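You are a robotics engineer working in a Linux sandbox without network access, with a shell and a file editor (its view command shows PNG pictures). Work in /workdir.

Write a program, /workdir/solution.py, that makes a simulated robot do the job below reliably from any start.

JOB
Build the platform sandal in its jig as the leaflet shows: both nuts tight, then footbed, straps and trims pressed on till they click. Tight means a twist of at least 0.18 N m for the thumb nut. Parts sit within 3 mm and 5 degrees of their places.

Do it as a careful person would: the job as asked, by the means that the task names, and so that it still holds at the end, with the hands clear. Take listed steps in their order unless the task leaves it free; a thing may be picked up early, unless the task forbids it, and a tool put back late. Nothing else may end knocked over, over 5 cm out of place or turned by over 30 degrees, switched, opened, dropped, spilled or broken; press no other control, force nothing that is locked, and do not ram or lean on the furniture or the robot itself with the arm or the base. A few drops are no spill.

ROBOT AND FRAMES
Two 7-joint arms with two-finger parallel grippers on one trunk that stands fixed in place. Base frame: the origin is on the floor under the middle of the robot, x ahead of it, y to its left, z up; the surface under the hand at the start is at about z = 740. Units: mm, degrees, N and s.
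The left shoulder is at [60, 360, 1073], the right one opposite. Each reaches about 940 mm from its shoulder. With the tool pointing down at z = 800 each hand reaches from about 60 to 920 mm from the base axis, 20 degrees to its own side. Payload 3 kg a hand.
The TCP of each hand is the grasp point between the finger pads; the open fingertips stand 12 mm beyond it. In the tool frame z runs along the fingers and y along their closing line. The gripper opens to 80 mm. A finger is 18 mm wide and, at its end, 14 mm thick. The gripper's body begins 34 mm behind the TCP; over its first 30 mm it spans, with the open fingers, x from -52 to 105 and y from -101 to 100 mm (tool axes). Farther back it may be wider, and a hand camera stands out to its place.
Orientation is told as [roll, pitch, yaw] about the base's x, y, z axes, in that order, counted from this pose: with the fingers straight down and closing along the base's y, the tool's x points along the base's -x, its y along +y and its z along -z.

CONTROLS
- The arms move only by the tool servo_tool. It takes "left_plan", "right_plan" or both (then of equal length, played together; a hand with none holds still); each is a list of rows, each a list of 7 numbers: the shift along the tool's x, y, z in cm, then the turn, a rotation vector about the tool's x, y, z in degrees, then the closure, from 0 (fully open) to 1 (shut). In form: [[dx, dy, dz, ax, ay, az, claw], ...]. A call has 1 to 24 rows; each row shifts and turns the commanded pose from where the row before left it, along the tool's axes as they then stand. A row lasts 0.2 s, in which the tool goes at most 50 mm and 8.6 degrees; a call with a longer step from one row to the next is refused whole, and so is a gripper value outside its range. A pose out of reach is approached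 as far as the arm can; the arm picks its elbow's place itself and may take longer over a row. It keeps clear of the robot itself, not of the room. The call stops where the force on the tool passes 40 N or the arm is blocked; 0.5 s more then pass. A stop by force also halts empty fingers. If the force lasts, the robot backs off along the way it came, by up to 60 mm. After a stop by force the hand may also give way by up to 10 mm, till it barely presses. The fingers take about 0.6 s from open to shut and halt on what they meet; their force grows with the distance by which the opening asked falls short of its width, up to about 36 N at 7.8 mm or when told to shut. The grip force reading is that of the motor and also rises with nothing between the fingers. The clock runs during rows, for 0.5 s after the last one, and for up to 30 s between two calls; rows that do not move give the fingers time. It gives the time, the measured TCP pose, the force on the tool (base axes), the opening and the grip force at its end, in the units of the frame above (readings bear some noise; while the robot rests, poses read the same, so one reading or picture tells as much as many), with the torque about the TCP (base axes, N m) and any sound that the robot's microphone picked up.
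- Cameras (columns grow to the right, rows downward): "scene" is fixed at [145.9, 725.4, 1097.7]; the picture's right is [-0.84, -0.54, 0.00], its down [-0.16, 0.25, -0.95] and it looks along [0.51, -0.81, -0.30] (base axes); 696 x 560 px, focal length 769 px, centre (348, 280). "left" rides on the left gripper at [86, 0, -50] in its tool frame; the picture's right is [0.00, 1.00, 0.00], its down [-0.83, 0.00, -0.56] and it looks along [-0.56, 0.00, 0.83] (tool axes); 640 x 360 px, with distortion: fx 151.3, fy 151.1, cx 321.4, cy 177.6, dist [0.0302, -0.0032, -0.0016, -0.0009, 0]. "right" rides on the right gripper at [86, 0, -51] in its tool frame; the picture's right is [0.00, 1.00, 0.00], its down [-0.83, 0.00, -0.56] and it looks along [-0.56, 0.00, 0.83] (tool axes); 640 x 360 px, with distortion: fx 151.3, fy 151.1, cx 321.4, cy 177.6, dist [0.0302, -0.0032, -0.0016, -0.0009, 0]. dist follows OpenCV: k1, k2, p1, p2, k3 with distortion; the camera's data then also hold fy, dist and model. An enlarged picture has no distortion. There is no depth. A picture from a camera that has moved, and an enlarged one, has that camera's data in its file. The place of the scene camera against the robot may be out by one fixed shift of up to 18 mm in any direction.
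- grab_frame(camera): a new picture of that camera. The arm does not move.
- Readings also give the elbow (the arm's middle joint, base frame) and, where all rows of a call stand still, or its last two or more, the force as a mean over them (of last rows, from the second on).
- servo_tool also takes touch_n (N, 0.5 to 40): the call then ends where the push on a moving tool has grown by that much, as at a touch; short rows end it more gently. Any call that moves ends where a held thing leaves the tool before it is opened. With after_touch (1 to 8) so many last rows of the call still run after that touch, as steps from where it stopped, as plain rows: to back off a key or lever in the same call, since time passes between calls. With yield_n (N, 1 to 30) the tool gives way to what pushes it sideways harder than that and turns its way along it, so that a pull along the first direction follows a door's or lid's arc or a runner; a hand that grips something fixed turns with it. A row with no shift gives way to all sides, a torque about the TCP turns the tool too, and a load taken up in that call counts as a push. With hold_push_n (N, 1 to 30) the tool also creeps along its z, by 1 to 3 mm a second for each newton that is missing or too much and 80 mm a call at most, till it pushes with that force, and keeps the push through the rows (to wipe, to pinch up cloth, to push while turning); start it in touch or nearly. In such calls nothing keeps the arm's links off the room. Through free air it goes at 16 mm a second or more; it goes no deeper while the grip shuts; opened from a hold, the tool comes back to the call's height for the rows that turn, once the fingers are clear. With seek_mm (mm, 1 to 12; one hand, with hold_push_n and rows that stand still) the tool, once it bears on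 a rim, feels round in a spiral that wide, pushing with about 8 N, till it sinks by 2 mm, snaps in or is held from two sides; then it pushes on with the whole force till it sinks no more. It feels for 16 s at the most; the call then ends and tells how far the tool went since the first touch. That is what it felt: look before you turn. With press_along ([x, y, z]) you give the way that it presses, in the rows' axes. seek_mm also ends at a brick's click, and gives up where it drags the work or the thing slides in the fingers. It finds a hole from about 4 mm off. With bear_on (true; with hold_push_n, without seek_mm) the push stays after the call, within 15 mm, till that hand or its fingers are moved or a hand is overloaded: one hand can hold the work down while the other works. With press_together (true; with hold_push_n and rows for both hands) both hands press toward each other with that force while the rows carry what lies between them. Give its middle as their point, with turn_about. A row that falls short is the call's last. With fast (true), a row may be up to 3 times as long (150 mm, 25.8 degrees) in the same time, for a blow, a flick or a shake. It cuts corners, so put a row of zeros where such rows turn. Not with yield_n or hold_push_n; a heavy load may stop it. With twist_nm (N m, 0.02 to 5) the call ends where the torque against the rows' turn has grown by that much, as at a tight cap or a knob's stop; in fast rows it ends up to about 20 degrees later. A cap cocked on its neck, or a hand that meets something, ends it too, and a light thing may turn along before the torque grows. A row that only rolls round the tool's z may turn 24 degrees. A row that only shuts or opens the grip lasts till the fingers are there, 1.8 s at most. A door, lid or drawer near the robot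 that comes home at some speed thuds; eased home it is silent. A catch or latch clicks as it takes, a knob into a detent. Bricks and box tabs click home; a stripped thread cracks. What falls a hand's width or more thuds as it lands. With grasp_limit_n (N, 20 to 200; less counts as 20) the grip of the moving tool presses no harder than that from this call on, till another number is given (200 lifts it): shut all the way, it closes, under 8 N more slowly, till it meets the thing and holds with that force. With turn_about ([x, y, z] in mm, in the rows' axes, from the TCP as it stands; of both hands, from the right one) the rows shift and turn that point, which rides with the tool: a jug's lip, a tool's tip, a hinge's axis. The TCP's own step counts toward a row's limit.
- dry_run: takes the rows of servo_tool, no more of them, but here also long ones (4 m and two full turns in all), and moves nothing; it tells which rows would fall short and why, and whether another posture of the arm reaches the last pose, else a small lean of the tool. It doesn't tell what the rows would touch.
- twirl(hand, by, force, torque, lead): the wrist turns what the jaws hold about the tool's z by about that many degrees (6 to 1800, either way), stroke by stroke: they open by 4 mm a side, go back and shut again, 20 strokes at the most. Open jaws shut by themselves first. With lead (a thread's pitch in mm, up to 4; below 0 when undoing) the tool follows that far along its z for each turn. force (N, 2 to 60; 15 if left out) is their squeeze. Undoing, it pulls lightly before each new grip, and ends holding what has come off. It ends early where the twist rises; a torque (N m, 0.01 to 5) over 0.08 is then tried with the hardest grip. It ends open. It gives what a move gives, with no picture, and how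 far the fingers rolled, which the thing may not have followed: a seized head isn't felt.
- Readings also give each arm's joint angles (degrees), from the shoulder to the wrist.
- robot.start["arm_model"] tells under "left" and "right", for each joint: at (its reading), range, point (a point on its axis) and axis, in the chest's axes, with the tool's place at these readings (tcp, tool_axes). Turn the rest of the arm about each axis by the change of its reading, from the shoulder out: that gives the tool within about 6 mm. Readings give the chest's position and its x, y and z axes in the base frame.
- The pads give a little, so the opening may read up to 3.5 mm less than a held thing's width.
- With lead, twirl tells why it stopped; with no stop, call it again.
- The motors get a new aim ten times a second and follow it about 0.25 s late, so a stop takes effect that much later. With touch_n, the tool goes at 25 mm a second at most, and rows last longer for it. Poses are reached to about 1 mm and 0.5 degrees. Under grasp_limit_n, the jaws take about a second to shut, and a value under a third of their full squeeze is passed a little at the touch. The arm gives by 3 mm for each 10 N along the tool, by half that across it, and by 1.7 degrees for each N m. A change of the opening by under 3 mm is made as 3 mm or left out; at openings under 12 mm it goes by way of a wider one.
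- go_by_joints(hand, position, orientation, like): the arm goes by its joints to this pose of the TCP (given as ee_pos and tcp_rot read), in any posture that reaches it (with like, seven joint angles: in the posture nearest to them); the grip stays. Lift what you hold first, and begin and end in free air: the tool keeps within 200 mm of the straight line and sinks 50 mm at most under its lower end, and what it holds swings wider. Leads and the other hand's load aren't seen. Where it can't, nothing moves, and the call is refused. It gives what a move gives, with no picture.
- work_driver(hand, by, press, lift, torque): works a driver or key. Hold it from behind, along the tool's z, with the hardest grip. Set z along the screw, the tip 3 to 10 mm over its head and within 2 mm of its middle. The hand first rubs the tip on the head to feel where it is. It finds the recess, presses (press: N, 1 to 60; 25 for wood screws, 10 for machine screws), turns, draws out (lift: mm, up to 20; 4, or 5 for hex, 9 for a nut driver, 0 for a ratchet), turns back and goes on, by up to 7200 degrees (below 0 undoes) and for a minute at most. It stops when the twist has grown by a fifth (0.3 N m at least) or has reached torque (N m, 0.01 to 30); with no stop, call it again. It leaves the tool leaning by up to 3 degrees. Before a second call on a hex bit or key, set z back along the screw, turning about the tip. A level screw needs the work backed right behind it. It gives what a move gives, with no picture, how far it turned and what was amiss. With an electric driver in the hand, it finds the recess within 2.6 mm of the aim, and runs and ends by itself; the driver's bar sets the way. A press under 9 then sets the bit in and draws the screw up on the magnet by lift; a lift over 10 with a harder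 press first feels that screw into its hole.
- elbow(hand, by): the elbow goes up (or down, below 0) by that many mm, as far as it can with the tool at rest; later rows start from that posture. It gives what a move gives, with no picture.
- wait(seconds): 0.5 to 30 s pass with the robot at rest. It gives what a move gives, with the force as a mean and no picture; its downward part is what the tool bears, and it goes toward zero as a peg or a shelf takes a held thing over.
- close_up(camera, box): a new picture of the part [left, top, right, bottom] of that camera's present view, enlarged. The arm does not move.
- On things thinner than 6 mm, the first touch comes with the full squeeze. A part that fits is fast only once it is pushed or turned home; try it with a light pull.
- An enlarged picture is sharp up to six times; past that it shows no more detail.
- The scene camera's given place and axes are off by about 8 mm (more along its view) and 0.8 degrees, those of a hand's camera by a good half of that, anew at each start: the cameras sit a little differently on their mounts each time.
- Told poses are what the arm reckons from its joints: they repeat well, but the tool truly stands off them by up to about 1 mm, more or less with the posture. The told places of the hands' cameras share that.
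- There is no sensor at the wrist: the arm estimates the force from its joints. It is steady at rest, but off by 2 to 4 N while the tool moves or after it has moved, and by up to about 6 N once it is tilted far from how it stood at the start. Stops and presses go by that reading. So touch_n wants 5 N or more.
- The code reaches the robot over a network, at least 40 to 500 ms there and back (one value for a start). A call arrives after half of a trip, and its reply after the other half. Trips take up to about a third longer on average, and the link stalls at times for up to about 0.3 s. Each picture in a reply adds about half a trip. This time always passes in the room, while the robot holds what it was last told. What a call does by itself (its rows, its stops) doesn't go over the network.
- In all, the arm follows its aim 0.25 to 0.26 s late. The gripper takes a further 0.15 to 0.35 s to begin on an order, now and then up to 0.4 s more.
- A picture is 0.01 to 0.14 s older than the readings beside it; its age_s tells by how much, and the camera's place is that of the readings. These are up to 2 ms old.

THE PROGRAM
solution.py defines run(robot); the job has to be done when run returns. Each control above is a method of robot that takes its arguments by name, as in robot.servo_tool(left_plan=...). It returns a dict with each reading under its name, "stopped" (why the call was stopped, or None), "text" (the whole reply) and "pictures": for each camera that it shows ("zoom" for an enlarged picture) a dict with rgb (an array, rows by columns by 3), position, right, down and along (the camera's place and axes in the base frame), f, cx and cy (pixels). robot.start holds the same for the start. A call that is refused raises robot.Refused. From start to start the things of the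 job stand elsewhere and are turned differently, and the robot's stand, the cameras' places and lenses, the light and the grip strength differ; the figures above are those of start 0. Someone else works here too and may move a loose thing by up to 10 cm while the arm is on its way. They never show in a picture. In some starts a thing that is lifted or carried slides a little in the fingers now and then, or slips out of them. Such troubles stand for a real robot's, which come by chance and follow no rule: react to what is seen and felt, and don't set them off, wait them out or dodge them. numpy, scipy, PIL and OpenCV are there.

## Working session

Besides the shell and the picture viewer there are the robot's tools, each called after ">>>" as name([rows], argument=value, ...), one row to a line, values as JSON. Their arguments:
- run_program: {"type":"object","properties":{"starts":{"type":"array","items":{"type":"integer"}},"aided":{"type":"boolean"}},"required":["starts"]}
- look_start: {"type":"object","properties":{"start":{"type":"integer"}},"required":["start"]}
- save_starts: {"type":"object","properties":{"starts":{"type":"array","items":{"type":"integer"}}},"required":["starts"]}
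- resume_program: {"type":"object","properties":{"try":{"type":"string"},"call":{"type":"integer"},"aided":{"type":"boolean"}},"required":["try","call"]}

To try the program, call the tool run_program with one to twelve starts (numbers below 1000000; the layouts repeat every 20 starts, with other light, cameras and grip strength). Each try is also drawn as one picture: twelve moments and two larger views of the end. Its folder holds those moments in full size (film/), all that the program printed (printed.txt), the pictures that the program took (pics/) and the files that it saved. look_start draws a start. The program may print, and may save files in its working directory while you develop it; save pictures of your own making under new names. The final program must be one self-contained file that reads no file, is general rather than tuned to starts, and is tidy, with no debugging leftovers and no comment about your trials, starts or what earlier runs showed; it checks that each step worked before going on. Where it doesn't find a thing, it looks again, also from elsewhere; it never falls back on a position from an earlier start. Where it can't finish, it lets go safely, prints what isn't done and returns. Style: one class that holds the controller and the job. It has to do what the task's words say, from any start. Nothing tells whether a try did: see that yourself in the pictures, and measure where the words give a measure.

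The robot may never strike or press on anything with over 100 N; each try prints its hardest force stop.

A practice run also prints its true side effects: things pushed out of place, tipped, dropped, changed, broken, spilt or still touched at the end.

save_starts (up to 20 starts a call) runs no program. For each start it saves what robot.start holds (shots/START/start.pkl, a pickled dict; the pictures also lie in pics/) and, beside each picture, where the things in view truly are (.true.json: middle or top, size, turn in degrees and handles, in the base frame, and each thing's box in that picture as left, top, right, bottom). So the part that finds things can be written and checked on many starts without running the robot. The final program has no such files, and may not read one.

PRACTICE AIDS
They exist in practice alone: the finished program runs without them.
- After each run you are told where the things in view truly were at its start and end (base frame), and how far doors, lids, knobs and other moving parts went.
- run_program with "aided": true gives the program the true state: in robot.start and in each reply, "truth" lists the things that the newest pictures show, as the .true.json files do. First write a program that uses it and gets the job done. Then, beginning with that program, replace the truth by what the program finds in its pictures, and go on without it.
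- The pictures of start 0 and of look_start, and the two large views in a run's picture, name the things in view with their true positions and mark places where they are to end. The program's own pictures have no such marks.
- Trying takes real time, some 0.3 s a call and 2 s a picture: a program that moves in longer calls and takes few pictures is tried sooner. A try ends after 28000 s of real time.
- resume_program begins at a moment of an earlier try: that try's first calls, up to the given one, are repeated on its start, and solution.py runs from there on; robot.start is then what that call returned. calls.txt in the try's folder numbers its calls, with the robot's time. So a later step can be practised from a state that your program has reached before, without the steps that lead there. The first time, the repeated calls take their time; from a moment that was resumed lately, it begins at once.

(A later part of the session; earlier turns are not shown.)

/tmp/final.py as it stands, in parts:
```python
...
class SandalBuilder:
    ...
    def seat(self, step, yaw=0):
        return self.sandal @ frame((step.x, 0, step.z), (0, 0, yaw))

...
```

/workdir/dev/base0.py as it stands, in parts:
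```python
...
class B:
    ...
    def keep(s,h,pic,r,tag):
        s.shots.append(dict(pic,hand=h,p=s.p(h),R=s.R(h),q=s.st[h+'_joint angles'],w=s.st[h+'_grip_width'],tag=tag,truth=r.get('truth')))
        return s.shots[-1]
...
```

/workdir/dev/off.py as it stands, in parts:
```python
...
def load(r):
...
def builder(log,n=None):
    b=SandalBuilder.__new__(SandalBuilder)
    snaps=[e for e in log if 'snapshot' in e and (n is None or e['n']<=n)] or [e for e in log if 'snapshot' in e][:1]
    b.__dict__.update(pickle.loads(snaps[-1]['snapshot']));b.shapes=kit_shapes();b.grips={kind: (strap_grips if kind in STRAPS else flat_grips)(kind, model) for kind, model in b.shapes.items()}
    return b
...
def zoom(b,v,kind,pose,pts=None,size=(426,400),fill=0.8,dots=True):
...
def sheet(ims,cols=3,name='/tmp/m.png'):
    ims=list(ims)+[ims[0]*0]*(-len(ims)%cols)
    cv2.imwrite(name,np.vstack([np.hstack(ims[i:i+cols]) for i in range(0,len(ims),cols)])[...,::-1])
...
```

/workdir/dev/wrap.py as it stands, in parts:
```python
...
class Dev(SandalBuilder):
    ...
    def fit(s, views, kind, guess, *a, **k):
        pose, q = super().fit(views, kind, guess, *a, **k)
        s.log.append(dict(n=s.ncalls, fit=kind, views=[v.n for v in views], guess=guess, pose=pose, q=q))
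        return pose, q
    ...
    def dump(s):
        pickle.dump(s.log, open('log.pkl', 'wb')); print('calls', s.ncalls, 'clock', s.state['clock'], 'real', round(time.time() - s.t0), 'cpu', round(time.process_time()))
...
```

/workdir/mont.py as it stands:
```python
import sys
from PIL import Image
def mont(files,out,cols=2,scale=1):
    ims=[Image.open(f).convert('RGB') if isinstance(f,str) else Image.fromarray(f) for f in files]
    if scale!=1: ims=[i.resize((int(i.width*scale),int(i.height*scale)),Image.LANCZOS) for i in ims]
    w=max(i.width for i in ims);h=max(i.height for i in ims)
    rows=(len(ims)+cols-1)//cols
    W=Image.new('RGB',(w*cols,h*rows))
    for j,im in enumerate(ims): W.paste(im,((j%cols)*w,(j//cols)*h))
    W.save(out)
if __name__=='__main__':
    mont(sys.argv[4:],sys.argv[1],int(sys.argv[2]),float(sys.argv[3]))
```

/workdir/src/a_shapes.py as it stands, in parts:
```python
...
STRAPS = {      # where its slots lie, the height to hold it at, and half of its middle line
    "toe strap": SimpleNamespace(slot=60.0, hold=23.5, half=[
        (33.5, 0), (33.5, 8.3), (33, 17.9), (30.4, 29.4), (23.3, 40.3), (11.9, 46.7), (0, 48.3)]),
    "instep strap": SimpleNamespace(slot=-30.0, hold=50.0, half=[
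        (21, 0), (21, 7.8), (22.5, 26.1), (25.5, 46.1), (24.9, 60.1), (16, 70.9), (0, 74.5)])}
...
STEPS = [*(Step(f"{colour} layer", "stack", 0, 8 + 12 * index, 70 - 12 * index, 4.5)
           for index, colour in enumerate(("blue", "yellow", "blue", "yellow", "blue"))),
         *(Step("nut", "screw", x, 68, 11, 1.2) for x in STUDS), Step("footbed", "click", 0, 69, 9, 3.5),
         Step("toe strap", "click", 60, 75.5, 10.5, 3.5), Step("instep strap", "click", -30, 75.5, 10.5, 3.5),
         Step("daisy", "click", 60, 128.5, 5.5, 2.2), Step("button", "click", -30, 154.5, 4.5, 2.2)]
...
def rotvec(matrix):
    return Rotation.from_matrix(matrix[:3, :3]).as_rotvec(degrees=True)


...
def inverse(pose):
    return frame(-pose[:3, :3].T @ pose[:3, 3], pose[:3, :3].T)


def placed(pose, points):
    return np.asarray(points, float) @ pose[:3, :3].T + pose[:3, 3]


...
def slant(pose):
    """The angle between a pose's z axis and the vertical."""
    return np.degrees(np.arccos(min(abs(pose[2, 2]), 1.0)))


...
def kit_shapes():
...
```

View /tmp/m.png

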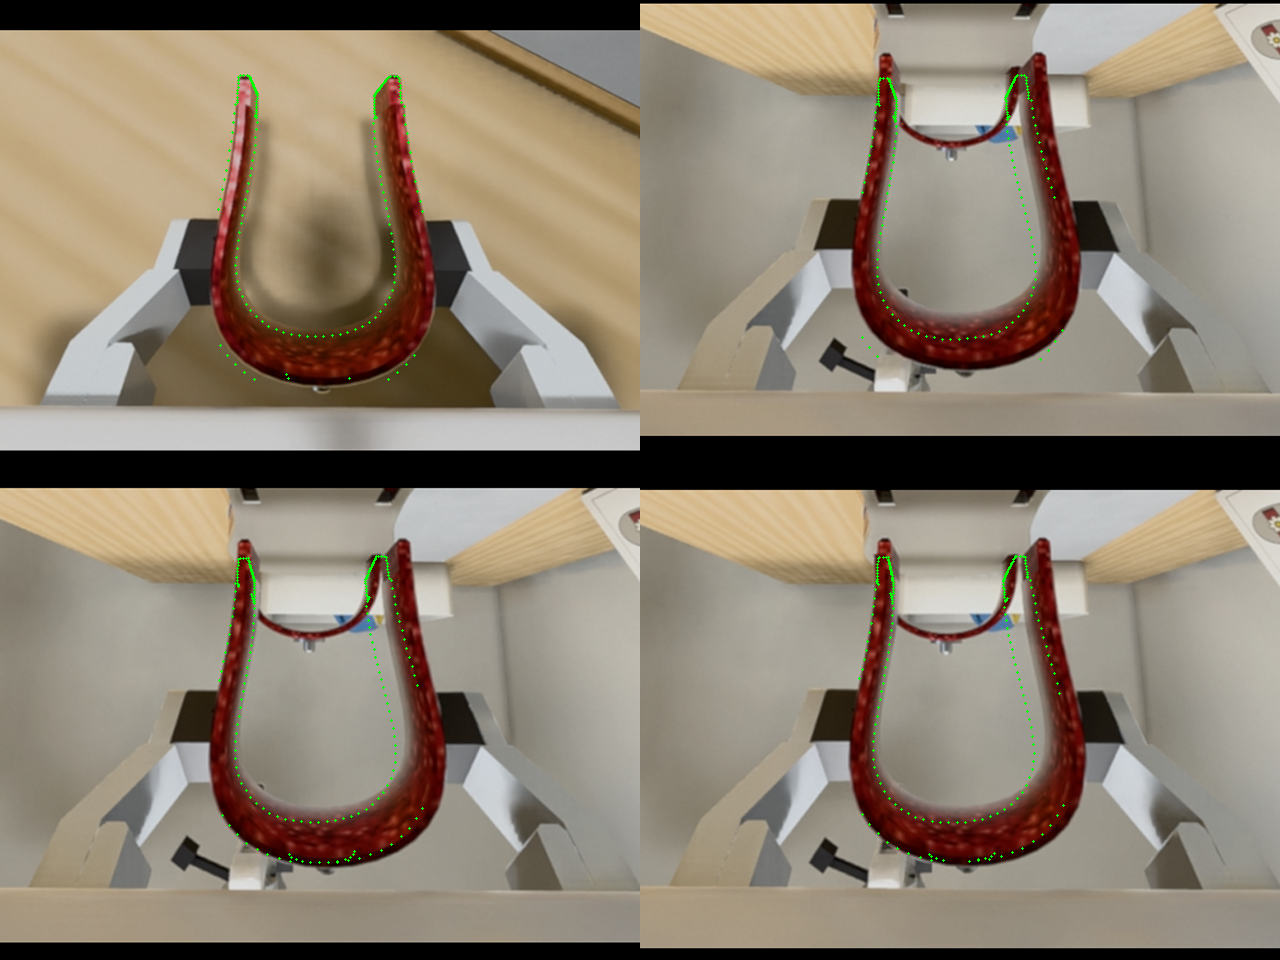

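```bash
cd /workdir/dev; cat > /tmp/a.py <<'E'
from off import *
log,V=load('033_start97')
b=builder(log,484)
vs={v.n:v for v in V}
first={}
for e in log:
    if e.get('fit')=='instep strap' and len(e['views'])==1 and 484<e['n']<530: first.setdefault(e['views'][0],e)
ims=[]
for n,e in first.items():
    v=vs[n]
    b.lens[v.hand]=v.lens
    if len(ims)<4: ims.append(zoom(b,v,'instep strap',e['pose'],size=(640,480),fill=0.7))
    t=[t for t in (v.truth or []) if 'instep' in str(t.get('name'))]
    print(v.n,round(e['q'],2),'est middle',placed(e['pose'],b.shapes['instep strap'].middle),rotvec(e['pose']),t[0]['centre'],t[0]['yaw'],t[0]['tilt'])
sheet(ims,2)
print([t for t in v.truth if t['name'] in('footbed','toe strap')], b.sandal[:3,3], b.seat(STEPS[9])[:3,3])
E
python - < /tmp/a.py
```

```text
487 0.62 est middle [ 510.9 -190.6  783.3] [ 110.8   29.7 -111.2] [511.0, -191.0, 783.0] -20.0 90
491 0.61 est middle [679.6 -50.2 893.6] [ -0.1  -0.  -90.9] [681.0, -51.0, 894.0] 90.0 1
496 0.56 est middle [680.3 -50.6 893.3] [ -0.6   0.5 -91. ] [682.0, -52.0, 893.0] 90.0 1
501 0.56 est middle [680.7 -51.1 892.9] [ -0.3   0.2 -90.6] [682.0, -53.0, 892.0] 91.0 0
506 0.58 est middle [680.3 -50.9 893.1] [ -0.3   0.3 -89.7] [682.0, -53.0, 891.0] 91.0 0
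512 0.59 est middle [680.2 -51.6 892.3] [  0.2   0.1 -90.6] [682.0, -54.0, 891.0] 90.0 1
518 0.6 est middle [679.9 -51.2 893.2] [ -0.2   0.1 -90.1] [681.0, -54.0, 891.0] 91.0 0
524 0.59 est middle [680.8 -51.1 892.4] [ -0.2   0.  -90.5] [682.0, -54.0, 891.0] 90.0 0
[{'name': 'toe strap', 'centre': [680.0, -140.0, 854.0], 'size': [26.0, 71.0, 57.0], 'yaw': -90.0, 'tilt': 0, 'foot_top_z': [826.0, 883.0]}] [681.3 -80.9 749. ] [681.4 -50.9 824.5]
```

View /tmp/m.png

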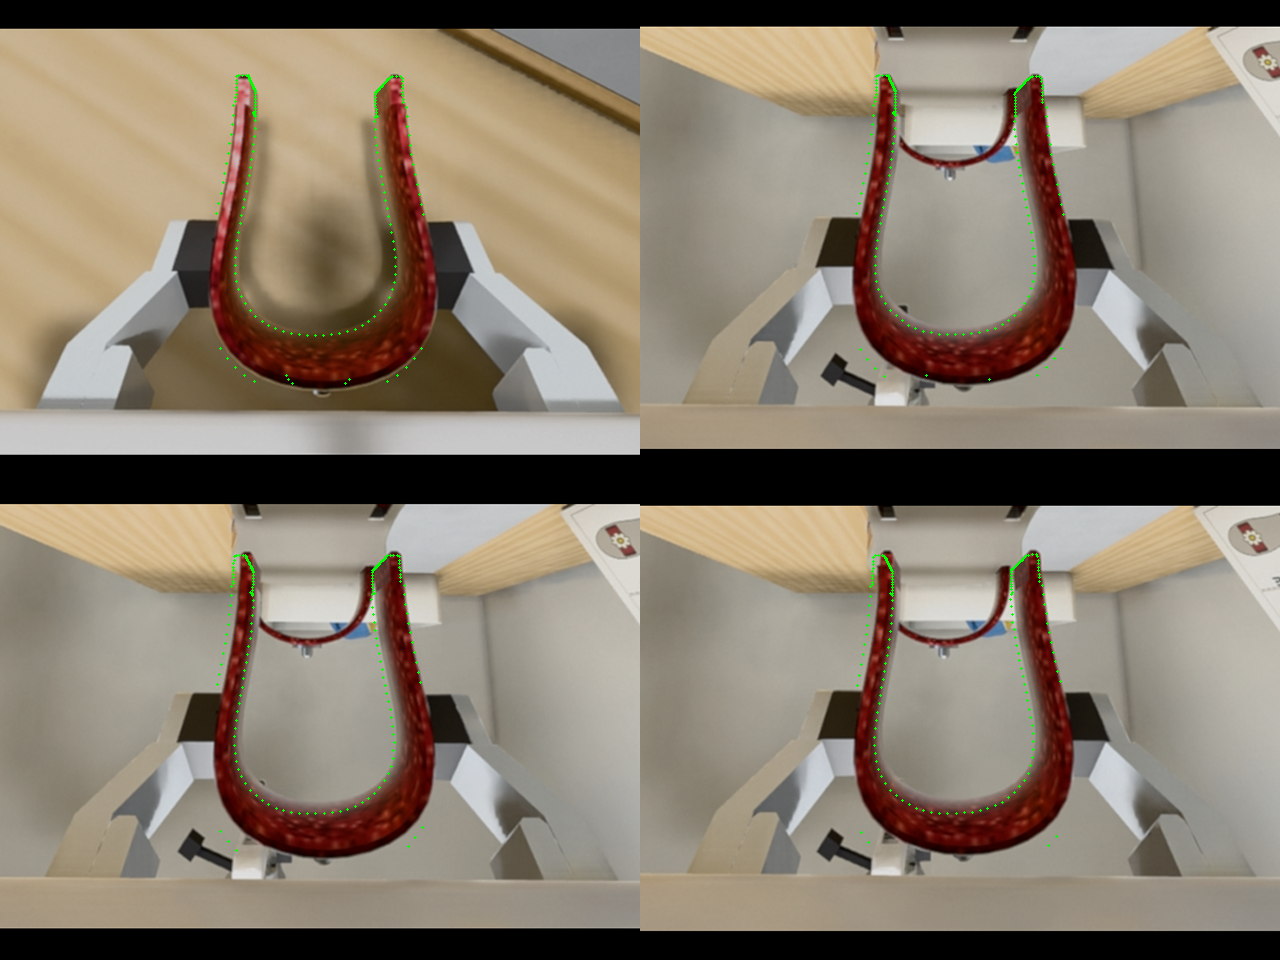

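```bash
cd /workdir/dev; ls -d ../runs/*/log.pkl | sed 's/.*runs.//; s/_start/ /; s/.log.pkl//' | awk '{a[$1]=a[$1]" "$2} END{for(k in a) print k":"a[k]}' | sort | tail -12; nproc; cat hops.py
```

```text
020: 0 10 2
021: 20 21 23 24 25 26 27 28 29 30 31 35
022: 29
023: 20 22 23 27 29 32 33 34 36 37 38 39
024: 22 25 28 29 31 33 34 37
025: 22 25 28 29 31 33 34 37
026: 40 41 44 46 49 50 52 53 54 55 57 59
027: 53
028: 46 49 50 52 53 54 62 63 67 68 76 78
029: 60 61 64 65 66 69 70 71 72 73 74 75
031: 81
033: 101 112 86 89 90 91 92 93 94 95 97 99
2
import glob,re,sys,numpy as np
rows={}
for d in sorted(sum([glob.glob(f'/workdir/runs/{r}_*') for r in sys.argv[1:]],[])):
    kind=None;cur=[]
    for l in open(d+'/notes.txt').read().split('\n')+['0 t0 STEP 99 end']:
        m=re.search(r'STEP \d+ (.*?) ?(AGAIN)?$',l)
        if m:
            if cur: rows.setdefault(kind,[]).append((d.split('start')[1],cur))
            kind=m.group(1);cur=[]
        m=re.search(r'hop (\d+) \[(.*?)\] \[(.*?)\] (\S+) (\w+)',l)
        if m: cur.append((np.array(m.group(3).split(),float),float(m.group(4)),m.group(5)=='True'))
for k,R in rows.items():
    print(k,len(R),'first-try',sum(len(c)==1 for s,c in R),'heights',sorted(c[-1][1] for s,c in R) if 'layer' not in k else '')
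    for s,c in R:
        if len(c)>1: print('   ',s,len(c),' '.join(f'({p[0]:.1f},{p[1]:.1f}):{h}{"!" if k_ else ""}' for p,h,k_ in (c if len(c)<8 else c[:4]+c[-3:])))
```

```bash
cd /workdir/dev; cat > /tmp/a.py <<'E'
from off import *
import os
rows=[]
for d in sorted(sum([glob.glob(f'/workdir/runs/{r}_*') for r in ('026','028','029','033')],[])):
    log=pickle.load(open(d+'/log.pkl','rb'))
    b=builder(log)
    views={e['n']:e for e in log if 'view' in e and e['tag'].endswith('check_load')}
    fits={}
    for e in log:
        if 'fit' in e and len(e['views'])==1 and e['views'][0] in views and e['fit'] in STRAPS: fits.setdefault(e['views'][0],[]).append(e)
    count=0
    for n,F in fits.items():
        e=views[n];dv=e['view']
        lift='take' in e['tag']
        count=0 if lift else count+1
        if count>6: continue
        v=SimpleNamespace(hand=dv['hand'],tool=dv['tool'],f=dv['f'],centre=dv['centre'],rgb=cv2.imdecode(dv['png'],-1),free=cv2.imdecode(dv['free'],-1),blurs={})
        b.lens[v.hand]=e['lens'];kind=F[0]['fit']
        t=[t for t in (e['truth'] or []) if t['name']==kind]
        rows.append(dict(run=os.path.basename(d),n=n,count=count,view=dv,lens=e['lens'],kind=kind,truth=t[0] if t else None,fits=F))
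pickle.dump(rows,open('/tmp/straps.pkl','wb'));print(len(rows))
E
time python - < /tmp/a.py
```

```text
356
real	0m16.247s
user	0m12.760s
sys	0m2.136s
```

```bash
cd /workdir/dev; cat > /tmp/a.py <<'E'
from off import *
rows=pickle.load(open('/tmp/straps.pkl','rb'))
b=SandalBuilder.__new__(SandalBuilder);b.shapes=kit_shapes();b.lens={}
seq=[];cur=None
for r in rows:
    dv=r['view'];v=SimpleNamespace(hand=dv['hand'],tool=dv['tool'],f=dv['f'],centre=dv['centre'],rgb=cv2.imdecode(dv['png'],-1),free=cv2.imdecode(dv['free'],-1),blurs={})
    b.lens[v.hand]=r['lens'];F=r['fits'];kind=r['kind']
    q0=b.fit([v],kind,F[0]['guess'],(3,1,3,2,.3,2),reaches=())[1]
    e=F[0]
    if len(F)>1:
        s=max(F[1:],key=lambda e:e['q'])
        if s['q']>e['q']+0.12: e=s
    mid=b.shapes[kind].middle;T=inverse(v.tool)
    g,p=placed(T@F[0]['guess'],mid),placed(T@e['pose'],mid)
    t=placed(T,r['truth']['centre']) if r['truth'] else np.full(3,np.nan)
    if r['count']==0: cur=[];seq.append(cur)
    cur.append((r['run'],r['n'],kind,round(slant(v.tool)),q0,e['q'],g,p,t))
pickle.dump(seq,open('/tmp/seq.pkl','wb'))
for cur in seq:
    if len(cur)<2: continue
    g0=cur[0][6]
    print(cur[0][0][:3],cur[0][0].split('start')[1],cur[0][2][:3],cur[1][3],' | '.join(f"{q0*100:.0f}>{q*100:.0f} e{(p-g0)[0]:+.1f},{(p-g0)[2]:+.1f} t{(t-g0)[0]:+.1f},{(t-g0)[2]:+.1f}" for _,n,k,s,q0,q,g,p,t in cur[:4]))
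E
time python - < /tmp/a.py
```

```text
026 40 toe 43 38>82 e+1.3,-2.4 t+1.5,-2.0 | 80>83 e+1.4,-2.3 t+1.2,-1.7
026 40 ins 50 61>78 e+1.0,+0.1 t+1.7,+0.6 | 73>75 e+1.2,+0.3 t+2.9,+0.4
026 41 toe 44 50>85 e+1.7,-1.7 t+2.2,-0.4 | 81>80 e+1.7,-1.8 t+2.2,-0.9
026 41 ins 36 76>83 e+0.8,+0.4 t+2.4,+2.2 | 76>77 e+0.9,+0.6 t+2.4,+1.3
026 44 toe 15 60>88 e+0.0,-1.6 t-0.0,-0.6 | 79>80 e+0.1,-1.9 t+0.5,-0.6
026 44 ins 44 66>80 e-0.3,-0.8 t+0.9,-0.9 | 82>75 e-0.0,-1.7 t+1.7,-1.0 | 74>74 e+0.2,-2.1 t+0.1,-1.2
026 46 toe 15 69>88 e+1.0,-1.5 t+1.6,+0.1 | 80>83 e+1.0,-1.8 t+0.5,-0.0
026 46 ins 43 61>77 e+0.2,-0.9 t+0.2,+0.7 | 78>75 e+0.3,-1.2 t+1.4,+1.0 | 76>75 e+0.6,-1.5 t+1.5,+0.8
026 49 toe 15 64>85 e+0.3,-0.6 t+0.7,+0.1 | 78>78 e+0.3,-0.5 t+0.7,+0.5
026 49 ins 50 47>74 e+0.2,-0.6 t+1.2,-0.2 | 72>77 e+0.6,-0.5 t+4.2,-0.3 | 77>77 e+0.5,-0.5 t+2.9,+0.3 | 74>74 e+0.5,-0.5 t+2.6,-0.4
026 50 toe 14 38>71 e-1.5,-1.6 t+0.1,+0.7 | 74>73 e-1.6,-1.5 t+0.1,+0.9
026 50 ins 40 64>77 e-0.4,+0.0 t+0.8,+1.6 | 70>74 e-0.1,-0.2 t+1.2,+2.7
026 52 toe 42 50>77 e+1.8,-2.0 t+1.1,-0.2 | 64>63 e+2.2,-2.9 t+1.2,-0.8
026 52 ins 45 60>82 e-0.9,-0.4 t+0.6,-0.5 | 76>78 e-0.8,-0.5 t+1.2,+0.2
026 53 toe 49 59>88 e+2.2,-0.3 t+3.0,+0.6 | 82>76 e+1.9,-0.5 t+2.2,+1.0 | 72>84 e+1.5,-0.0 t+1.2,+1.3 | 81>83 e+1.5,+0.0 t+1.4,+1.2
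026 53 ins 43 54>72 e+1.5,-0.3 t+2.2,+1.2 | 75>72 e+1.9,-1.0 t+3.3,+0.9 | 74>74 e+2.1,-1.1 t+2.8,+0.6 | 75>75 e+2.3,-1.3 t+3.6,+0.4
026 54 toe 15 58>85 e+1.1,-2.4 t+0.4,-0.8 | 84>85 e+1.3,-2.5 t+1.6,-0.6
026 54 ins 45 62>78 e+0.4,-0.6 t+1.0,+0.1 | 72>71 e+0.8,-1.0 t+2.8,-0.4 | 72>69 e+1.0,-1.7 t+2.4,-0.6 | 70>71 e+1.3,-1.8 t+2.6,-0.7
026 55 toe 43 56>76 e+1.4,-0.8 t+2.0,+0.7 | 73>77 e+1.4,-0.6 t+1.2,+0.9
026 55 ins 48 57>66 e+1.0,-0.6 t+1.5,+0.6 | 72>68 e+1.2,-1.6 t+2.4,+0.5 | 69>66 e+1.6,-2.1 t+2.4,+0.4
026 57 toe 43 55>79 e+1.5,-1.1 t+2.1,+0.0 | 81>83 e+1.6,-1.1 t+2.3,-0.6
026 57 ins 45 63>71 e+0.5,+0.4 t+1.8,+1.0 | 74>73 e+0.2,+0.7 t+2.1,+1.6
026 59 toe 41 55>80 e+2.0,-1.1 t+2.3,-0.4 | 69>66 e+2.4,-1.7 t+1.6,-1.4 | 64>64 e+2.8,-2.3 t+1.3,-0.7 | 63>75 e+2.2,-1.0 t+1.9,-0.8
026 59 ins 49 57>78 e+0.3,-1.6 t+1.5,-1.1 | 74>76 e+0.6,-1.4 t+1.2,-2.3
028 46 toe 0 56>83 e+1.1,-1.9 t+1.2,-0.5 | 86>88 e+1.5,-2.0 t+1.1,-0.4
028 46 ins 44 62>71 e+1.4,-0.1 t+2.1,+2.1 | 75>76 e+1.7,-0.2 t+3.9,+2.2 | 76>76 e+2.0,-0.4 t+3.4,+1.1 | 76>74 e+2.3,-0.7 t+3.4,+1.5
028 49 toe 1 59>79 e+0.8,-1.5 t+0.6,+0.7 | 80>84 e+1.4,-1.8 t+1.4,+1.4 | 84>84 e+1.3,-1.8 t+1.4,+1.5
028 49 ins 50 52>82 e-0.0,-0.9 t+1.8,+1.5 | 68>73 e+0.5,-0.8 t+2.3,+1.3
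028 50 toe 2 47>72 e+0.4,-1.6 t+0.9,+0.9 | 72>80 e+1.1,-2.3 t+0.9,+1.4
028 50 ins 40 60>76 e+0.7,+0.1 t+2.1,+2.1 | 70>75 e+1.2,-0.2 t+2.0,+2.4
028 52 toe 42 47>73 e+1.3,+0.7 t+1.4,+2.4 | 58>64 e+2.1,-0.2 t+1.5,+2.8 | 65>63 e+2.5,-0.5 t+1.7,+3.2 | 69>72 e+1.7,+1.2 t+1.3,+2.3
028 52 ins 45 71>79 e+0.0,-0.3 t+1.5,+1.0 | 75>77 e+0.2,-0.4 t+1.7,+0.6
028 53 toe 43 56>81 e+2.6,-0.8 t+3.5,-0.1 | 82>76 e+3.0,-1.4 t+2.7,+0.7 | 73>73 e+3.2,-1.4 t+2.4,+0.3
028 53 ins 44 41>72 e+1.9,-0.6 t+1.3,+1.1 | 75>71 e+2.2,-1.1 t+4.4,-0.3 | 72>73 e+2.5,-1.4 t+3.7,+0.6 | 73>73 e+2.7,-1.5 t+3.6,+0.1
028 54 toe 0 63>79 e-0.1,-1.3 t+0.6,+0.3 | 80>83 e+0.2,-1.4 t-0.1,+0.8
028 54 ins 45 54>74 e+1.3,-1.1 t+2.0,+0.6 | 74>73 e+1.7,-1.6 t+2.5,+0.1 | 73>70 e+2.1,-2.4 t+3.8,-0.0 | 71>70 e+2.2,-2.6 t+3.7,+0.2
028 62 toe 49 81>90 e+0.8,-0.8 t+1.6,-0.3 | 83>75 e+1.2,-1.3 t+2.4,+0.6
028 62 ins 50 71>81 e+0.2,-0.6 t+1.5,-0.4 | 72>76 e+0.7,-0.7 t+2.3,-0.7
028 63 toe 43 52>85 e+1.2,-0.9 t+1.1,+0.8 | 82>82 e+1.0,-0.8 t+0.3,+0.6
028 63 ins 1 64>73 e+0.2,-0.9 t-0.0,+1.5 | 71>75 e+0.8,-1.5 t+0.5,+1.1
028 67 toe 1 48>78 e+1.0,-2.0 t+1.4,-0.5 | 73>79 e+1.6,-2.4 t+2.1,-0.5
028 67 ins 44 58>73 e-0.4,-0.8 t+0.9,-0.8 | 71>74 e-0.3,-0.7 t+2.0,-0.5
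028 68 toe 0 54>84 e+0.9,-2.1 t+0.3,-0.9 | 84>84 e+1.0,-2.2 t-0.2,-0.9
028 68 ins 45 36>74 e+0.2,-0.6 t+2.4,-0.3 | 67>70 e+0.5,-0.7 t+2.9,-0.8
028 76 toe 43 67>82 e+0.8,-0.4 t+0.9,+0.1 | 81>83 e+0.8,-0.2 t+0.7,+0.9
028 76 ins 0 71>77 e+0.8,-1.0 t+0.6,+0.1 | 72>74 e+1.1,-1.1 t+0.8,+0.6
028 78 toe 49 53>90 e+0.4,-1.5 t+0.3,-0.9 | 84>85 e+0.5,-1.5 t+0.7,-1.4 | 80>86 e+0.2,-1.3 t+0.9,-0.5 | 84>85 e+0.3,-1.4 t+0.5,-1.0
028 78 ins 44 63>80 e+1.4,-1.5 t+2.3,-0.1 | 77>73 e+1.9,-2.6 t+3.1,+0.2 | 75>76 e+2.1,-2.7 t+3.3,-0.7
029 60 toe 45 54>86 e+1.2,-1.6 t+1.1,-1.4 | 82>82 e+1.2,-1.5 t+1.2,-1.2
029 60 ins 45 49>72 e+1.8,-1.0 t+2.9,-0.5 | 70>77 e+2.1,-1.0 t+3.7,-0.5 | 76>76 e+2.1,-1.0 t+3.2,+0.4 | 75>75 e+2.0,-1.1 t+2.8,-0.4
029 61 toe 45 63>85 e+1.2,-0.9 t+1.6,+0.1 | 79>79 e+1.2,-0.8 t+0.3,-0.4
029 61 ins 45 62>75 e+0.3,-1.1 t+1.0,-1.0 | 67>62 e-0.5,-1.7 t+3.1,+0.1
029 64 toe 0 50>76 e+0.4,-2.5 t+0.9,-1.0 | 76>82 e+0.3,-2.9 t+0.9,-1.7
029 64 ins 50 68>84 e-0.3,-0.8 t+0.8,+0.0 | 76>78 e-0.0,-0.8 t+1.3,+1.0
029 65 toe 50 60>89 e+1.5,-1.4 t+2.3,-0.3 | 50>81 e+7.9,+4.4 t+7.8,+4.7 | 81>82 e+7.8,+4.3 t+8.0,+4.3
029 65 ins 45 66>80 e+0.6,-0.9 t+1.8,-1.3 | 76>78 e+0.9,-0.9 t+2.1,-0.4
029 66 toe 0 43>84 e+1.6,-2.7 t+2.6,-0.3 | 82>84 e+1.9,-2.8 t+1.9,+0.5
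029 66 ins 45 52>75 e-0.5,-0.3 t-0.5,+0.2 | 69>74 e-0.1,-0.4 t+2.3,+1.3
029 69 toe 0 61>81 e+0.8,-1.9 t+1.2,-1.2 | 78>81 e+1.1,-2.0 t+1.0,-0.9
029 69 ins 50 46>80 e+0.2,-1.1 t+2.1,-0.4 | 67>69 e+0.7,-1.1 t+3.2,-1.1 | 70>70 e+0.7,-1.1 t+2.2,-0.9
029 70 toe 0 46>66 e+0.9,-2.0 t+1.8,-0.7 | 67>77 e+1.2,-2.6 t+2.4,+0.1
029 70 ins 40 79>80 e-0.3,+0.1 t-0.2,+0.4 | 71>71 e-0.3,+0.0 t+1.9,+1.5
029 71 toe 0 42>58 e+1.7,-1.4 t+2.1,-1.2 | 58>77 e+2.3,-2.5 t+1.9,-0.7
029 71 ins 45 47>75 e+0.1,-1.6 t+1.7,-1.0 | 70>73 e+0.2,-1.5 t+2.5,+0.2
029 72 toe 45 63>82 e+1.6,-0.7 t+2.8,+0.4 | 59>79 e+7.1,+5.8 t+8.1,+7.2
029 72 ins 45 58>74 e+1.3,-1.5 t+1.8,-0.6 | 75>72 e+1.0,-1.6 t+2.2,+0.1 | 73>65 e+0.4,-3.1 t+2.4,-0.4
029 73 toe 45 50>81 e+2.2,-0.9 t+2.0,-0.4 | 73>74 e+2.1,-0.7 t+1.5,-0.8
029 73 ins 40 58>79 e+0.4,-0.3 t+2.5,+0.5 | 66>71 e+0.9,-0.5 t+2.3,-0.7
029 74 toe 0 65>79 e+1.7,-0.6 t+2.7,+0.8 | 77>80 e+2.0,-0.6 t+2.9,+0.8
029 74 ins 45 60>73 e+0.0,-1.6 t+1.5,-0.8 | 74>70 e-0.4,-2.0 t+2.2,-0.2
029 75 toe 45 60>79 e+1.2,-1.2 t+2.1,-0.5 | 73>75 e+1.2,-1.1 t+1.4,-0.4
029 75 ins 50 65>73 e+1.2,-1.0 t+1.1,-0.5 | 74>78 e+1.3,-0.5 t+3.4,-0.1 | 78>77 e+1.2,-0.5 t+3.1,+0.0
033 101 toe 45 45>83 e+2.5,-1.0 t+2.9,-0.6 | 80>79 e+2.5,-0.9 t+2.4,-0.2 | 79>80 e+2.5,-0.9 t+2.1,+0.1
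033 101 ins 45 54>76 e-0.0,-1.0 t+1.3,-1.7 | 73>75 e+0.2,-0.9 t+2.2,-0.3
033 112 toe 45 50>85 e+2.5,-1.0 t+0.9,+0.9 | 82>83 e+2.4,-0.9 t+2.0,+0.1 | 82>82 e+2.5,-1.0 t+1.4,+0.8 | 82>83 e+2.5,-1.0 t+1.8,-0.0
033 112 ins 45 55>74 e+0.8,-0.3 t+0.5,+0.4 | 72>73 e+0.8,-0.5 t+2.1,+0.1
033 86 toe 0 56>81 e+0.4,-2.0 t+1.6,-0.5 | 82>86 e+1.0,-2.1 t+2.9,+0.6 | 84>84 e+1.0,-2.1 t+2.1,+0.5 | 85>85 e+1.0,-2.1 t+1.6,-0.2
033 86 ins 45 53>74 e+1.0,-1.3 t+1.4,-0.8 | 70>72 e+1.1,-1.1 t+3.0,-0.3
033 89 toe 0 60>79 e+0.6,-1.7 t+0.9,-1.0 | 79>81 e+0.8,-1.8 t-0.3,+0.1
033 89 ins 50 68>83 e-0.1,-0.5 t+1.3,+0.4 | 69>71 e+0.3,-0.5 t+1.7,-0.3
033 90 toe 0 69>78 e+0.8,-0.7 t-0.1,+0.5 | 80>81 e+1.0,-0.8 t+0.7,+0.0
033 90 ins 35 27>57 e-8.8,+7.8 t-14.3,+14.2 | 56>79 e-14.2,+14.4 t-13.8,+14.6
033 91 toe 15 55>85 e+0.7,-1.0 t+0.3,-0.0 | 78>79 e+0.6,-1.1 t+0.2,-0.6
033 91 ins 45 62>75 e+0.8,-1.2 t+2.1,-1.0 | 78>70 e+0.4,-2.0 t+1.9,-0.2
033 92 toe 45 63>77 e+1.0,-0.9 t+1.7,+1.2 | 81>82 e+1.1,-0.9 t+1.8,+0.3
033 92 ins 45 68>76 e+1.2,-1.2 t+1.9,+0.0 | 70>72 e+0.9,-0.7 t+3.4,-0.3
033 93 toe 45 41>79 e+5.3,+3.9 t+4.9,+5.6 | 79>81 e+5.2,+3.9 t+6.2,+5.9 | 82>82 e+5.2,+4.0 t+5.2,+5.4
033 93 ins 45 72>73 e-0.6,-0.2 t+1.0,+2.5 | 72>76 e+1.0,-0.1 t+1.0,+2.7
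033 94 toe 0 51>69 e+1.0,-1.1 t+2.5,+1.2 | 44>78 e+2.1,+0.1 t+2.5,+2.8 | 79>79 e+2.1,+0.2 t+2.6,+2.8 | 79>78 e+2.1,+0.2 t+2.1,+2.3
033 94 ins 45 48>73 e+1.1,-0.9 t+1.3,+1.8 | 74>67 e+0.5,-1.8 t+2.6,+2.2
033 95 toe 45 57>73 e+0.9,-1.1 t+0.8,-0.2 | 69>72 e+0.9,-0.9 t+0.4,+0.8
033 95 ins 50 59>70 e+0.0,-0.4 t+1.6,-0.3 | 64>69 e+0.5,-0.5 t+2.6,-0.1
033 97 toe 45 67>86 e+1.2,-0.9 t+0.7,-1.2 | 75>76 e+1.3,-0.8 t+0.6,-0.5
033 97 ins 45 54>62 e+0.6,-0.2 t+0.3,-0.1 | 66>61 e+1.1,-1.4 t+0.3,-1.2 | 60>56 e+1.2,-2.8 t+0.5,-1.6 | 55>56 e+1.2,-3.5 t+0.5,-1.5
033 97 ins 45 59>64 e+0.6,-0.5 t+1.4,-1.2 | 65>59 e+0.8,-1.6 t+1.4,-1.8 | 58>54 e+1.1,-3.0 t+1.4,-1.8 | 55>55 e+1.0,-3.6 t+1.3,-1.8
033 97 ins 45 54>64 e+0.4,-0.5 t+0.9,-0.5 | 66>60 e+0.9,-1.7 t+1.3,-1.4 | 60>57 e+1.2,-3.2 t+1.4,-1.7 | 58>54 e+1.3,-3.9 t+1.0,-2.2
033 97 ins 45 56>63 e+0.5,-0.6 t+1.4,-0.5 | 66>59 e+1.0,-2.0 t+1.5,-1.4 | 58>57 e+1.2,-3.4 t+1.5,-1.7 | 55>55 e+1.3,-4.1 t+0.7,-1.4
real	0m3.787s
user	0m3.593s
sys	0m0.364s
```

```bash
cd /workdir/dev; python hops.py 028 029 033 | awk '/^[a-z]/{p=($0 ~ /strap/); print substr($0,1,330); next} p{print substr($0,1,200)}'
cat > /tmp/a.py <<'E'
from off import *
import os
out={}
for d in sorted(sum([glob.glob(f'/workdir/runs/{r}_*') for r in ('029','033')],[])):
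    log=pickle.load(open(d+'/log.pkl','rb'))
    b=builder(log)
    views={e['n']:e for e in log if 'view' in e and e['tag'].endswith('check_load') and 'line_up' in e['tag']}
    fits={}
    for e in log:
        if 'fit' in e and len(e['views'])==1 and e['views'][0] in views and e['fit'] not in STRAPS: fits.setdefault(e['views'][0],[]).append(e)
    if d.endswith('99'): continue
    for n,F in fits.items():
        e=views[n];dv=e['view']
        v=SimpleNamespace(hand=dv['hand'],tool=dv['tool'],f=dv['f'],centre=dv['centre'],rgb=cv2.imdecode(dv['png'],-1),free=cv2.imdecode(dv['free'],-1),blurs={})
        b.lens[v.hand]=e['lens'];kind=F[0]['fit']
        q0=b.fit([v],kind,F[0]['guess'],(3,1,3,2,.3,2),reaches=())[1]
        dd=inverse(v.tool)@F[0]['pose']@inverse(inverse(v.tool)@F[0]['guess'])
        out.setdefault(kind,[]).append((q0,F[0]['q'],*dd[:3,3],*rotvec(dd)))
for k,R in out.items():
    R=np.array(R);keep=R[:,1]<R[:,0]+0.06
    print(k,len(R),'kept',keep.sum(),'q0',np.percentile(R[:,0],[10,50,90]).round(2).tolist(),'ignored shifts rms',np.sqrt((R[keep,2:]**2).mean(0)).round(2).tolist(),'max',abs(R[keep,2:]).max(0).round(2).tolist())
E
python - < /tmp/a.py
```

```text
blue layer 117 first-try 100 heights 
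yellow layer 72 first-try 66 heights 
nut 71 first-try 54 heights [7.4, 7.5, 7.5, 7.5, 7.6, 7.6, 7.6, 7.7, 7.7, 7.7, 7.8, 7.8, 7.8, 7.8, 7.8, 7.9, 7.9, 8.0, 8.0, 8.0, 8.0, 8.0, 8.0, 8.1, 8.1, 8.1, 8.1, 8.1, 8.1, 8.1, 8.2, 8.2, 8.2, 8.2, 8.2, 8.2, 8.2, 8.2, 8.2, 8.3, 8.3, 8.3, 8.3, 8.3, 8.3, 8.4, 8.4, 8.4, 8.4, 8.4, 8.4, 8.5, 8.5, 8.5, 8.6, 8.6, 8.6, 8.6, 8.7, 8.8, 8
footbed 35 first-try 31 heights [0.5, 0.5, 0.6, 0.6, 0.7, 0.7, 0.7, 0.7, 0.7, 0.7, 0.8, 0.8, 0.9, 0.9, 0.9, 1.0, 1.0, 1.0, 1.0, 1.0, 1.0, 1.0, 1.1, 1.1, 1.1, 1.1, 1.2, 1.3, 1.3, 1.4, 1.5, 1.5, 1.5, 1.9, 1.9]
toe strap 35 first-try 25 heights [2.1, 2.2, 2.3, 2.6, 2.6, 2.6, 2.7, 2.8, 2.8, 2.8, 2.8, 2.8, 2.9, 2.9, 2.9, 2.9, 2.9, 3.0, 3.0, 3.0, 3.0, 3.0, 3.2, 3.2, 3.3, 3.3, 3.4, 3.4, 3.5, 3.5, 3.5, 3.5, 3.6, 3.7, 3.7]
    49 2 (0.1,-0.4):10.5 (-0.5,0.3):3.4
    52 7 (-6.4,-0.2):10.5 (-7.7,0.0):10.6 (-6.8,-0.2):10.8 (-7.4,-0.2):11.0 (-7.8,1.2):10.7 (-7.1,-1.3):10.9 (-3.0,0.2):3.6
    53 2 (-5.9,-0.4):10.0 (-2.6,0.4):3.2
    78 5 (-7.2,-0.8):10.2 (-7.0,0.3):8.8 (-6.8,0.2):10.1 (-7.5,-0.7):9.4 (-2.1,0.3):2.8
    65 2 (-6.7,-0.2):9.4 (-2.4,0.2):2.8
    101 2 (-5.2,-0.1):7.1 (-2.4,-0.2):2.9
    112 3 (-5.8,0.1):8.3 (-7.5,1.1):10.0 (-0.6,-0.3):2.2
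    86 4 (-0.4,-0.4):10.4 (-0.2,0.1):10.6 (0.3,0.6):10.5 (-1.2,-0.1):2.9
    93 2 (-6.4,-0.5):8.5 (-2.3,0.3):3.0
    94 4 (0.1,-0.6):11.5 (-0.4,0.6):10.9 (0.8,-0.4):11.5 (-1.2,-0.9):3.7
instep strap 38 first-try 26 heights [2.8, 2.9, 2.9, 3.0, 3.0, 3.0, 3.1, 3.1, 3.1, 3.1, 3.1, 3.1, 3.2, 3.3, 3.3, 3.3, 3.3, 3.4, 3.4, 3.5, 3.6, 3.7, 3.8, 3.8, 3.9, 3.9, 4.0, 4.2, 4.6, 4.6, 4.8, 5.0, 5.1, 5.2, 12.4, 12.7, 12.8, 13.0]
    46 8 (-7.4,-0.0):11.3 (-6.7,-0.9):11.2 (-8.7,0.1):10.8 (-7.4,-0.0):11.0 (-8.3,1.2):12.4 (-6.1,-0.2):11.2 (-4.6,-0.5):4.6
    53 11 (-6.8,0.3):10.8 (-7.4,-0.5):10.7 (-7.5,0.0):10.5 (-6.3,0.4):10.8 (-7.2,1.6):11.9 (-7.5,-2.0):12.4 (-3.6,0.7):3.3
    54 13 (-6.9,0.0):10.9 (-6.7,-0.3):11.0 (-8.4,0.4):10.8 (-6.8,0.6):11.1 (-9.6,0.5):12.3 (-6.3,1.0):12.4 (-3.9,-1.5):4.2
    78 2 (-7.9,-0.1):11.6 (-2.2,0.4):3.9
    60 3 (-7.0,-0.5):10.0 (-7.5,0.2):10.8 (-3.1,-0.8):3.8
    69 2 (-7.8,0.9):11.0 (-2.4,-0.2):3.0
    72 2 (-8.2,0.7):11.7 (-3.4,-0.9):5.2
    75 2 (-6.5,0.0):8.3 (-2.2,-0.4):3.1
    97 48 (-6.8,-0.0):10.2 (-7.9,-0.2):11.8 (-9.7,0.2):12.3 (-7.9,1.0):12.5 (-7.5,1.7):13.0 (-9.8,-1.5):13.2 (-10.0,3.2):13.0
    97 48 (-8.0,-0.3):10.8 (-8.0,-0.1):11.8 (-9.1,0.4):12.4 (-8.3,1.1):12.7 (-7.3,1.0):12.8 (-9.9,-1.7):12.6 (-9.1,3.4):12.7
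    97 48 (-6.0,0.0):9.6 (-7.8,-0.2):11.4 (-8.9,0.4):11.8 (-7.7,1.0):12.2 (-7.5,0.9):12.4 (-9.7,-1.6):12.8 (-9.9,3.0):12.8
    97 48 (-6.5,-0.3):10.0 (-7.8,-0.5):11.6 (-9.5,0.9):12.1 (-7.9,1.5):12.6 (-7.5,1.6):12.8 (-9.8,-1.3):12.6 (-8.7,2.9):12.4
daisy 36 first-try 15 heights [0.2, 0.5, 0.5, 0.5, 0.6, 0.6, 0.6, 0.6, 0.7, 0.7, 0.8, 0.8, 0.8, 0.8, 0.9, 0.9, 0.9, 0.9, 1.0, 1.0, 1.1, 1.2, 1.2, 1.2, 1.2, 1.3, 1.3, 1.4, 2.7, 2.8, 2.8, 3.1, 3.1, 3.2, 4.9, 5.1]
button 33 first-try 20 heights [-0.4, -0.3, -0.2, -0.2, -0.2, -0.1, -0.1, -0.0, 0.1, 0.1, 0.2, 0.2, 0.4, 0.8, 0.8, 0.8, 0.9, 1.0, 1.1, 1.1, 1.2, 1.2, 1.2, 1.3, 1.3, 1.4, 1.4, 1.4, 1.4, 1.4, 1.5, 1.8, 2.1]
blue layer 35 kept 28 q0 [0.72, 0.83, 0.87] ignored shifts rms [0.09, 0.1, 0.11, 0.2, 0.16, 0.07] max [0.24, 0.21, 0.46, 0.4, 0.53, 0.16]
yellow layer 25 kept 22 q0 [0.73, 0.86, 0.89] ignored shifts rms [0.05, 0.1, 0.09, 0.23, 0.09, 0.08] max [0.1, 0.31, 0.29, 0.47, 0.19, 0.2]
nut 23 kept 21 q0 [0.83, 0.9, 0.96] ignored shifts rms [0.29, 0.04, 0.16, 0.15, 0.01, 0.14] max [0.58, 0.11, 0.32, 0.36, 0.04, 0.26]
footbed 15 kept 11 q0 [0.56, 0.83, 0.87] ignored shifts rms [0.07, 0.11, 0.08, 0.16, 0.09, 0.08] max [0.12, 0.24, 0.22, 0.37, 0.19, 0.17]
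daisy 39 kept 39 q0 [0.65, 0.67, 0.7] ignored shifts rms [0.22, 0.04, 0.16, 0.1, 0.02, 0.11] max [0.66, 0.19, 0.49, 0.28, 0.05, 0.37]
button 20 kept 13 q0 [0.66, 0.89, 0.95] ignored shifts rms [0.4, 0.09, 0.48, 0.09, 0.01, 0.01] max [0.71, 0.25, 1.49, 0.16, 0.03, 0.03]
```

```bash
cd /workdir/dev; grep -n "STEP\|sight" ../runs/033_start99/notes.txt | head -14; cat > /tmp/a.py <<'E'
import glob,re,numpy as np
np.set_printoptions(precision=1,suppress=True,linewidth=190)
R=[]
for d in sorted(sum([glob.glob(f'/workdir/runs/{r}_*') for r in ('026','028','029','033')],[])):
    for l in open(d+'/notes.txt'):
        m=re.search(r'sight (\w+ layer|footbed) q(\S+) \[(.*?)\] \[(.*?)\]',l)
        if m and float(m.group(2))>0.6:
            s=np.array(m.group(3).split(),float);r=np.array(m.group(4).split(),float)
            R.append((d[-12:],m.group(1),float(m.group(2)),s,r,l.split()[0]))
S=np.array([r[3] for r in R]);print(len(R),'rms',np.sqrt((S**2).mean(0)),'pct',np.percentile(np.hypot(S[:,0],S[:,1]),[50,90,99]))
for r in R:
    if np.hypot(*r[3][:2])>2.3: print(r)
E
python - < /tmp/a.py | head -50
```

```text
1:0 t0 STEP 0 blue layer 
12:103 t163   sight blue layer q0.85 [ 0.5 -0.4 -0.6] [0.3 0.1 0.1]
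13:103 t163 STEP 1 yellow layer 
23:122 t193   sight yellow layer q0.85 [ 0.2  0.7 -0.4] [ 0.3  0.  -0.1]
24:122 t193 STEP 2 blue layer 
37:147 t229   sight blue layer q0.84 [-0.2  0.2 -0.9] [-0.2  0.1  0.1]
38:147 t229 STEP 3 yellow layer 
58:186 t317   sight yellow layer q0.89 [ 0.8  3.4 -0.2] [-0.1  0.   0.1]
59:186 t317 STEP 4 blue layer 
158:311 t481 STEP 4 blue layer AGAIN
161:321 t498   sight blue layer q0.00 [ 1.1 -1.   0.2] [-0.4  0.3 -1. ]
162:322 t498   sight blue layer q0.00 [-0.3 -1.7 -0.9] [-1.6  0.6 -0.9]
163:323 t498   sight blue layer q0.00 [-0.3  0.7  0.6] [-0.5 -0.5 -1.7]
164:324 t498   sight blue layer q0.00 [-0.8  0.9 -1.6] [ 0.4 -0.8 -1.5]
689 rms [0.6 0.8 1.2] pct [0.7 1.4 2.5]
('/026_start50', 'blue layer', 0.7, array([1.9, 1.5, 4.3]), array([-0.3,  0.3, -1.9]), '224')
('/026_start50', 'blue layer', 0.76, array([-1.3, -2. , -0. ]), array([-0.1,  0.1, -0.1]), '442')
('/026_start50', 'footbed', 0.63, array([-1.6, -1.9, -1.8]), array([-0.4,  0. , -0.4]), '605')
('/026_start53', 'footbed', 0.68, array([ 0.4, -2.6, -0.3]), array([-0. , -0.3, -1. ]), '656')
('/028_start52', 'blue layer', 0.72, array([ 0.7, -2.2,  0.4]), array([-0.1,  0. , -0.4]), '577')
('/033_start97', 'footbed', 0.75, array([-2. , -1.4, -0.7]), array([-0. ,  0. , -0.3]), '1181')
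('/033_start99', 'yellow layer', 0.89, array([ 0.8,  3.4, -0.2]), array([-0.1,  0. ,  0.1]), '186')
('/033_start99', 'blue layer', 0.91, array([0.5, 4.9, 4.8]), array([0.5, 0.1, 0. ]), '492')
('/033_start99', 'blue layer', 0.91, array([ 0.5,  4.8, -0.6]), array([ 0.4,  0.1, -0. ]), '493')
('/033_start99', 'blue layer', 0.88, array([1.2, 5.1, 5. ]), array([ 0.5,  0.4, -0.2]), '571')
('/033_start99', 'blue layer', 0.89, array([ 1.2,  5.1, -0.2]), array([ 0.3,  0.1, -0.2]), '572')
('/033_start99', 'blue layer', 0.8, array([2.1, 1.1, 7.5]), array([ 1.3,  0.4, -0.4]), '1000')
('/033_start99', 'blue layer', 0.92, array([ 2.2, -0.7, -0.6]), array([ 0.2,  0. , -0.3]), '1002')
('/033_start99', 'blue layer', 0.65, array([-2.6,  0.4,  7.4]), array([-2.2,  2.1,  0.8]), '1151')
```

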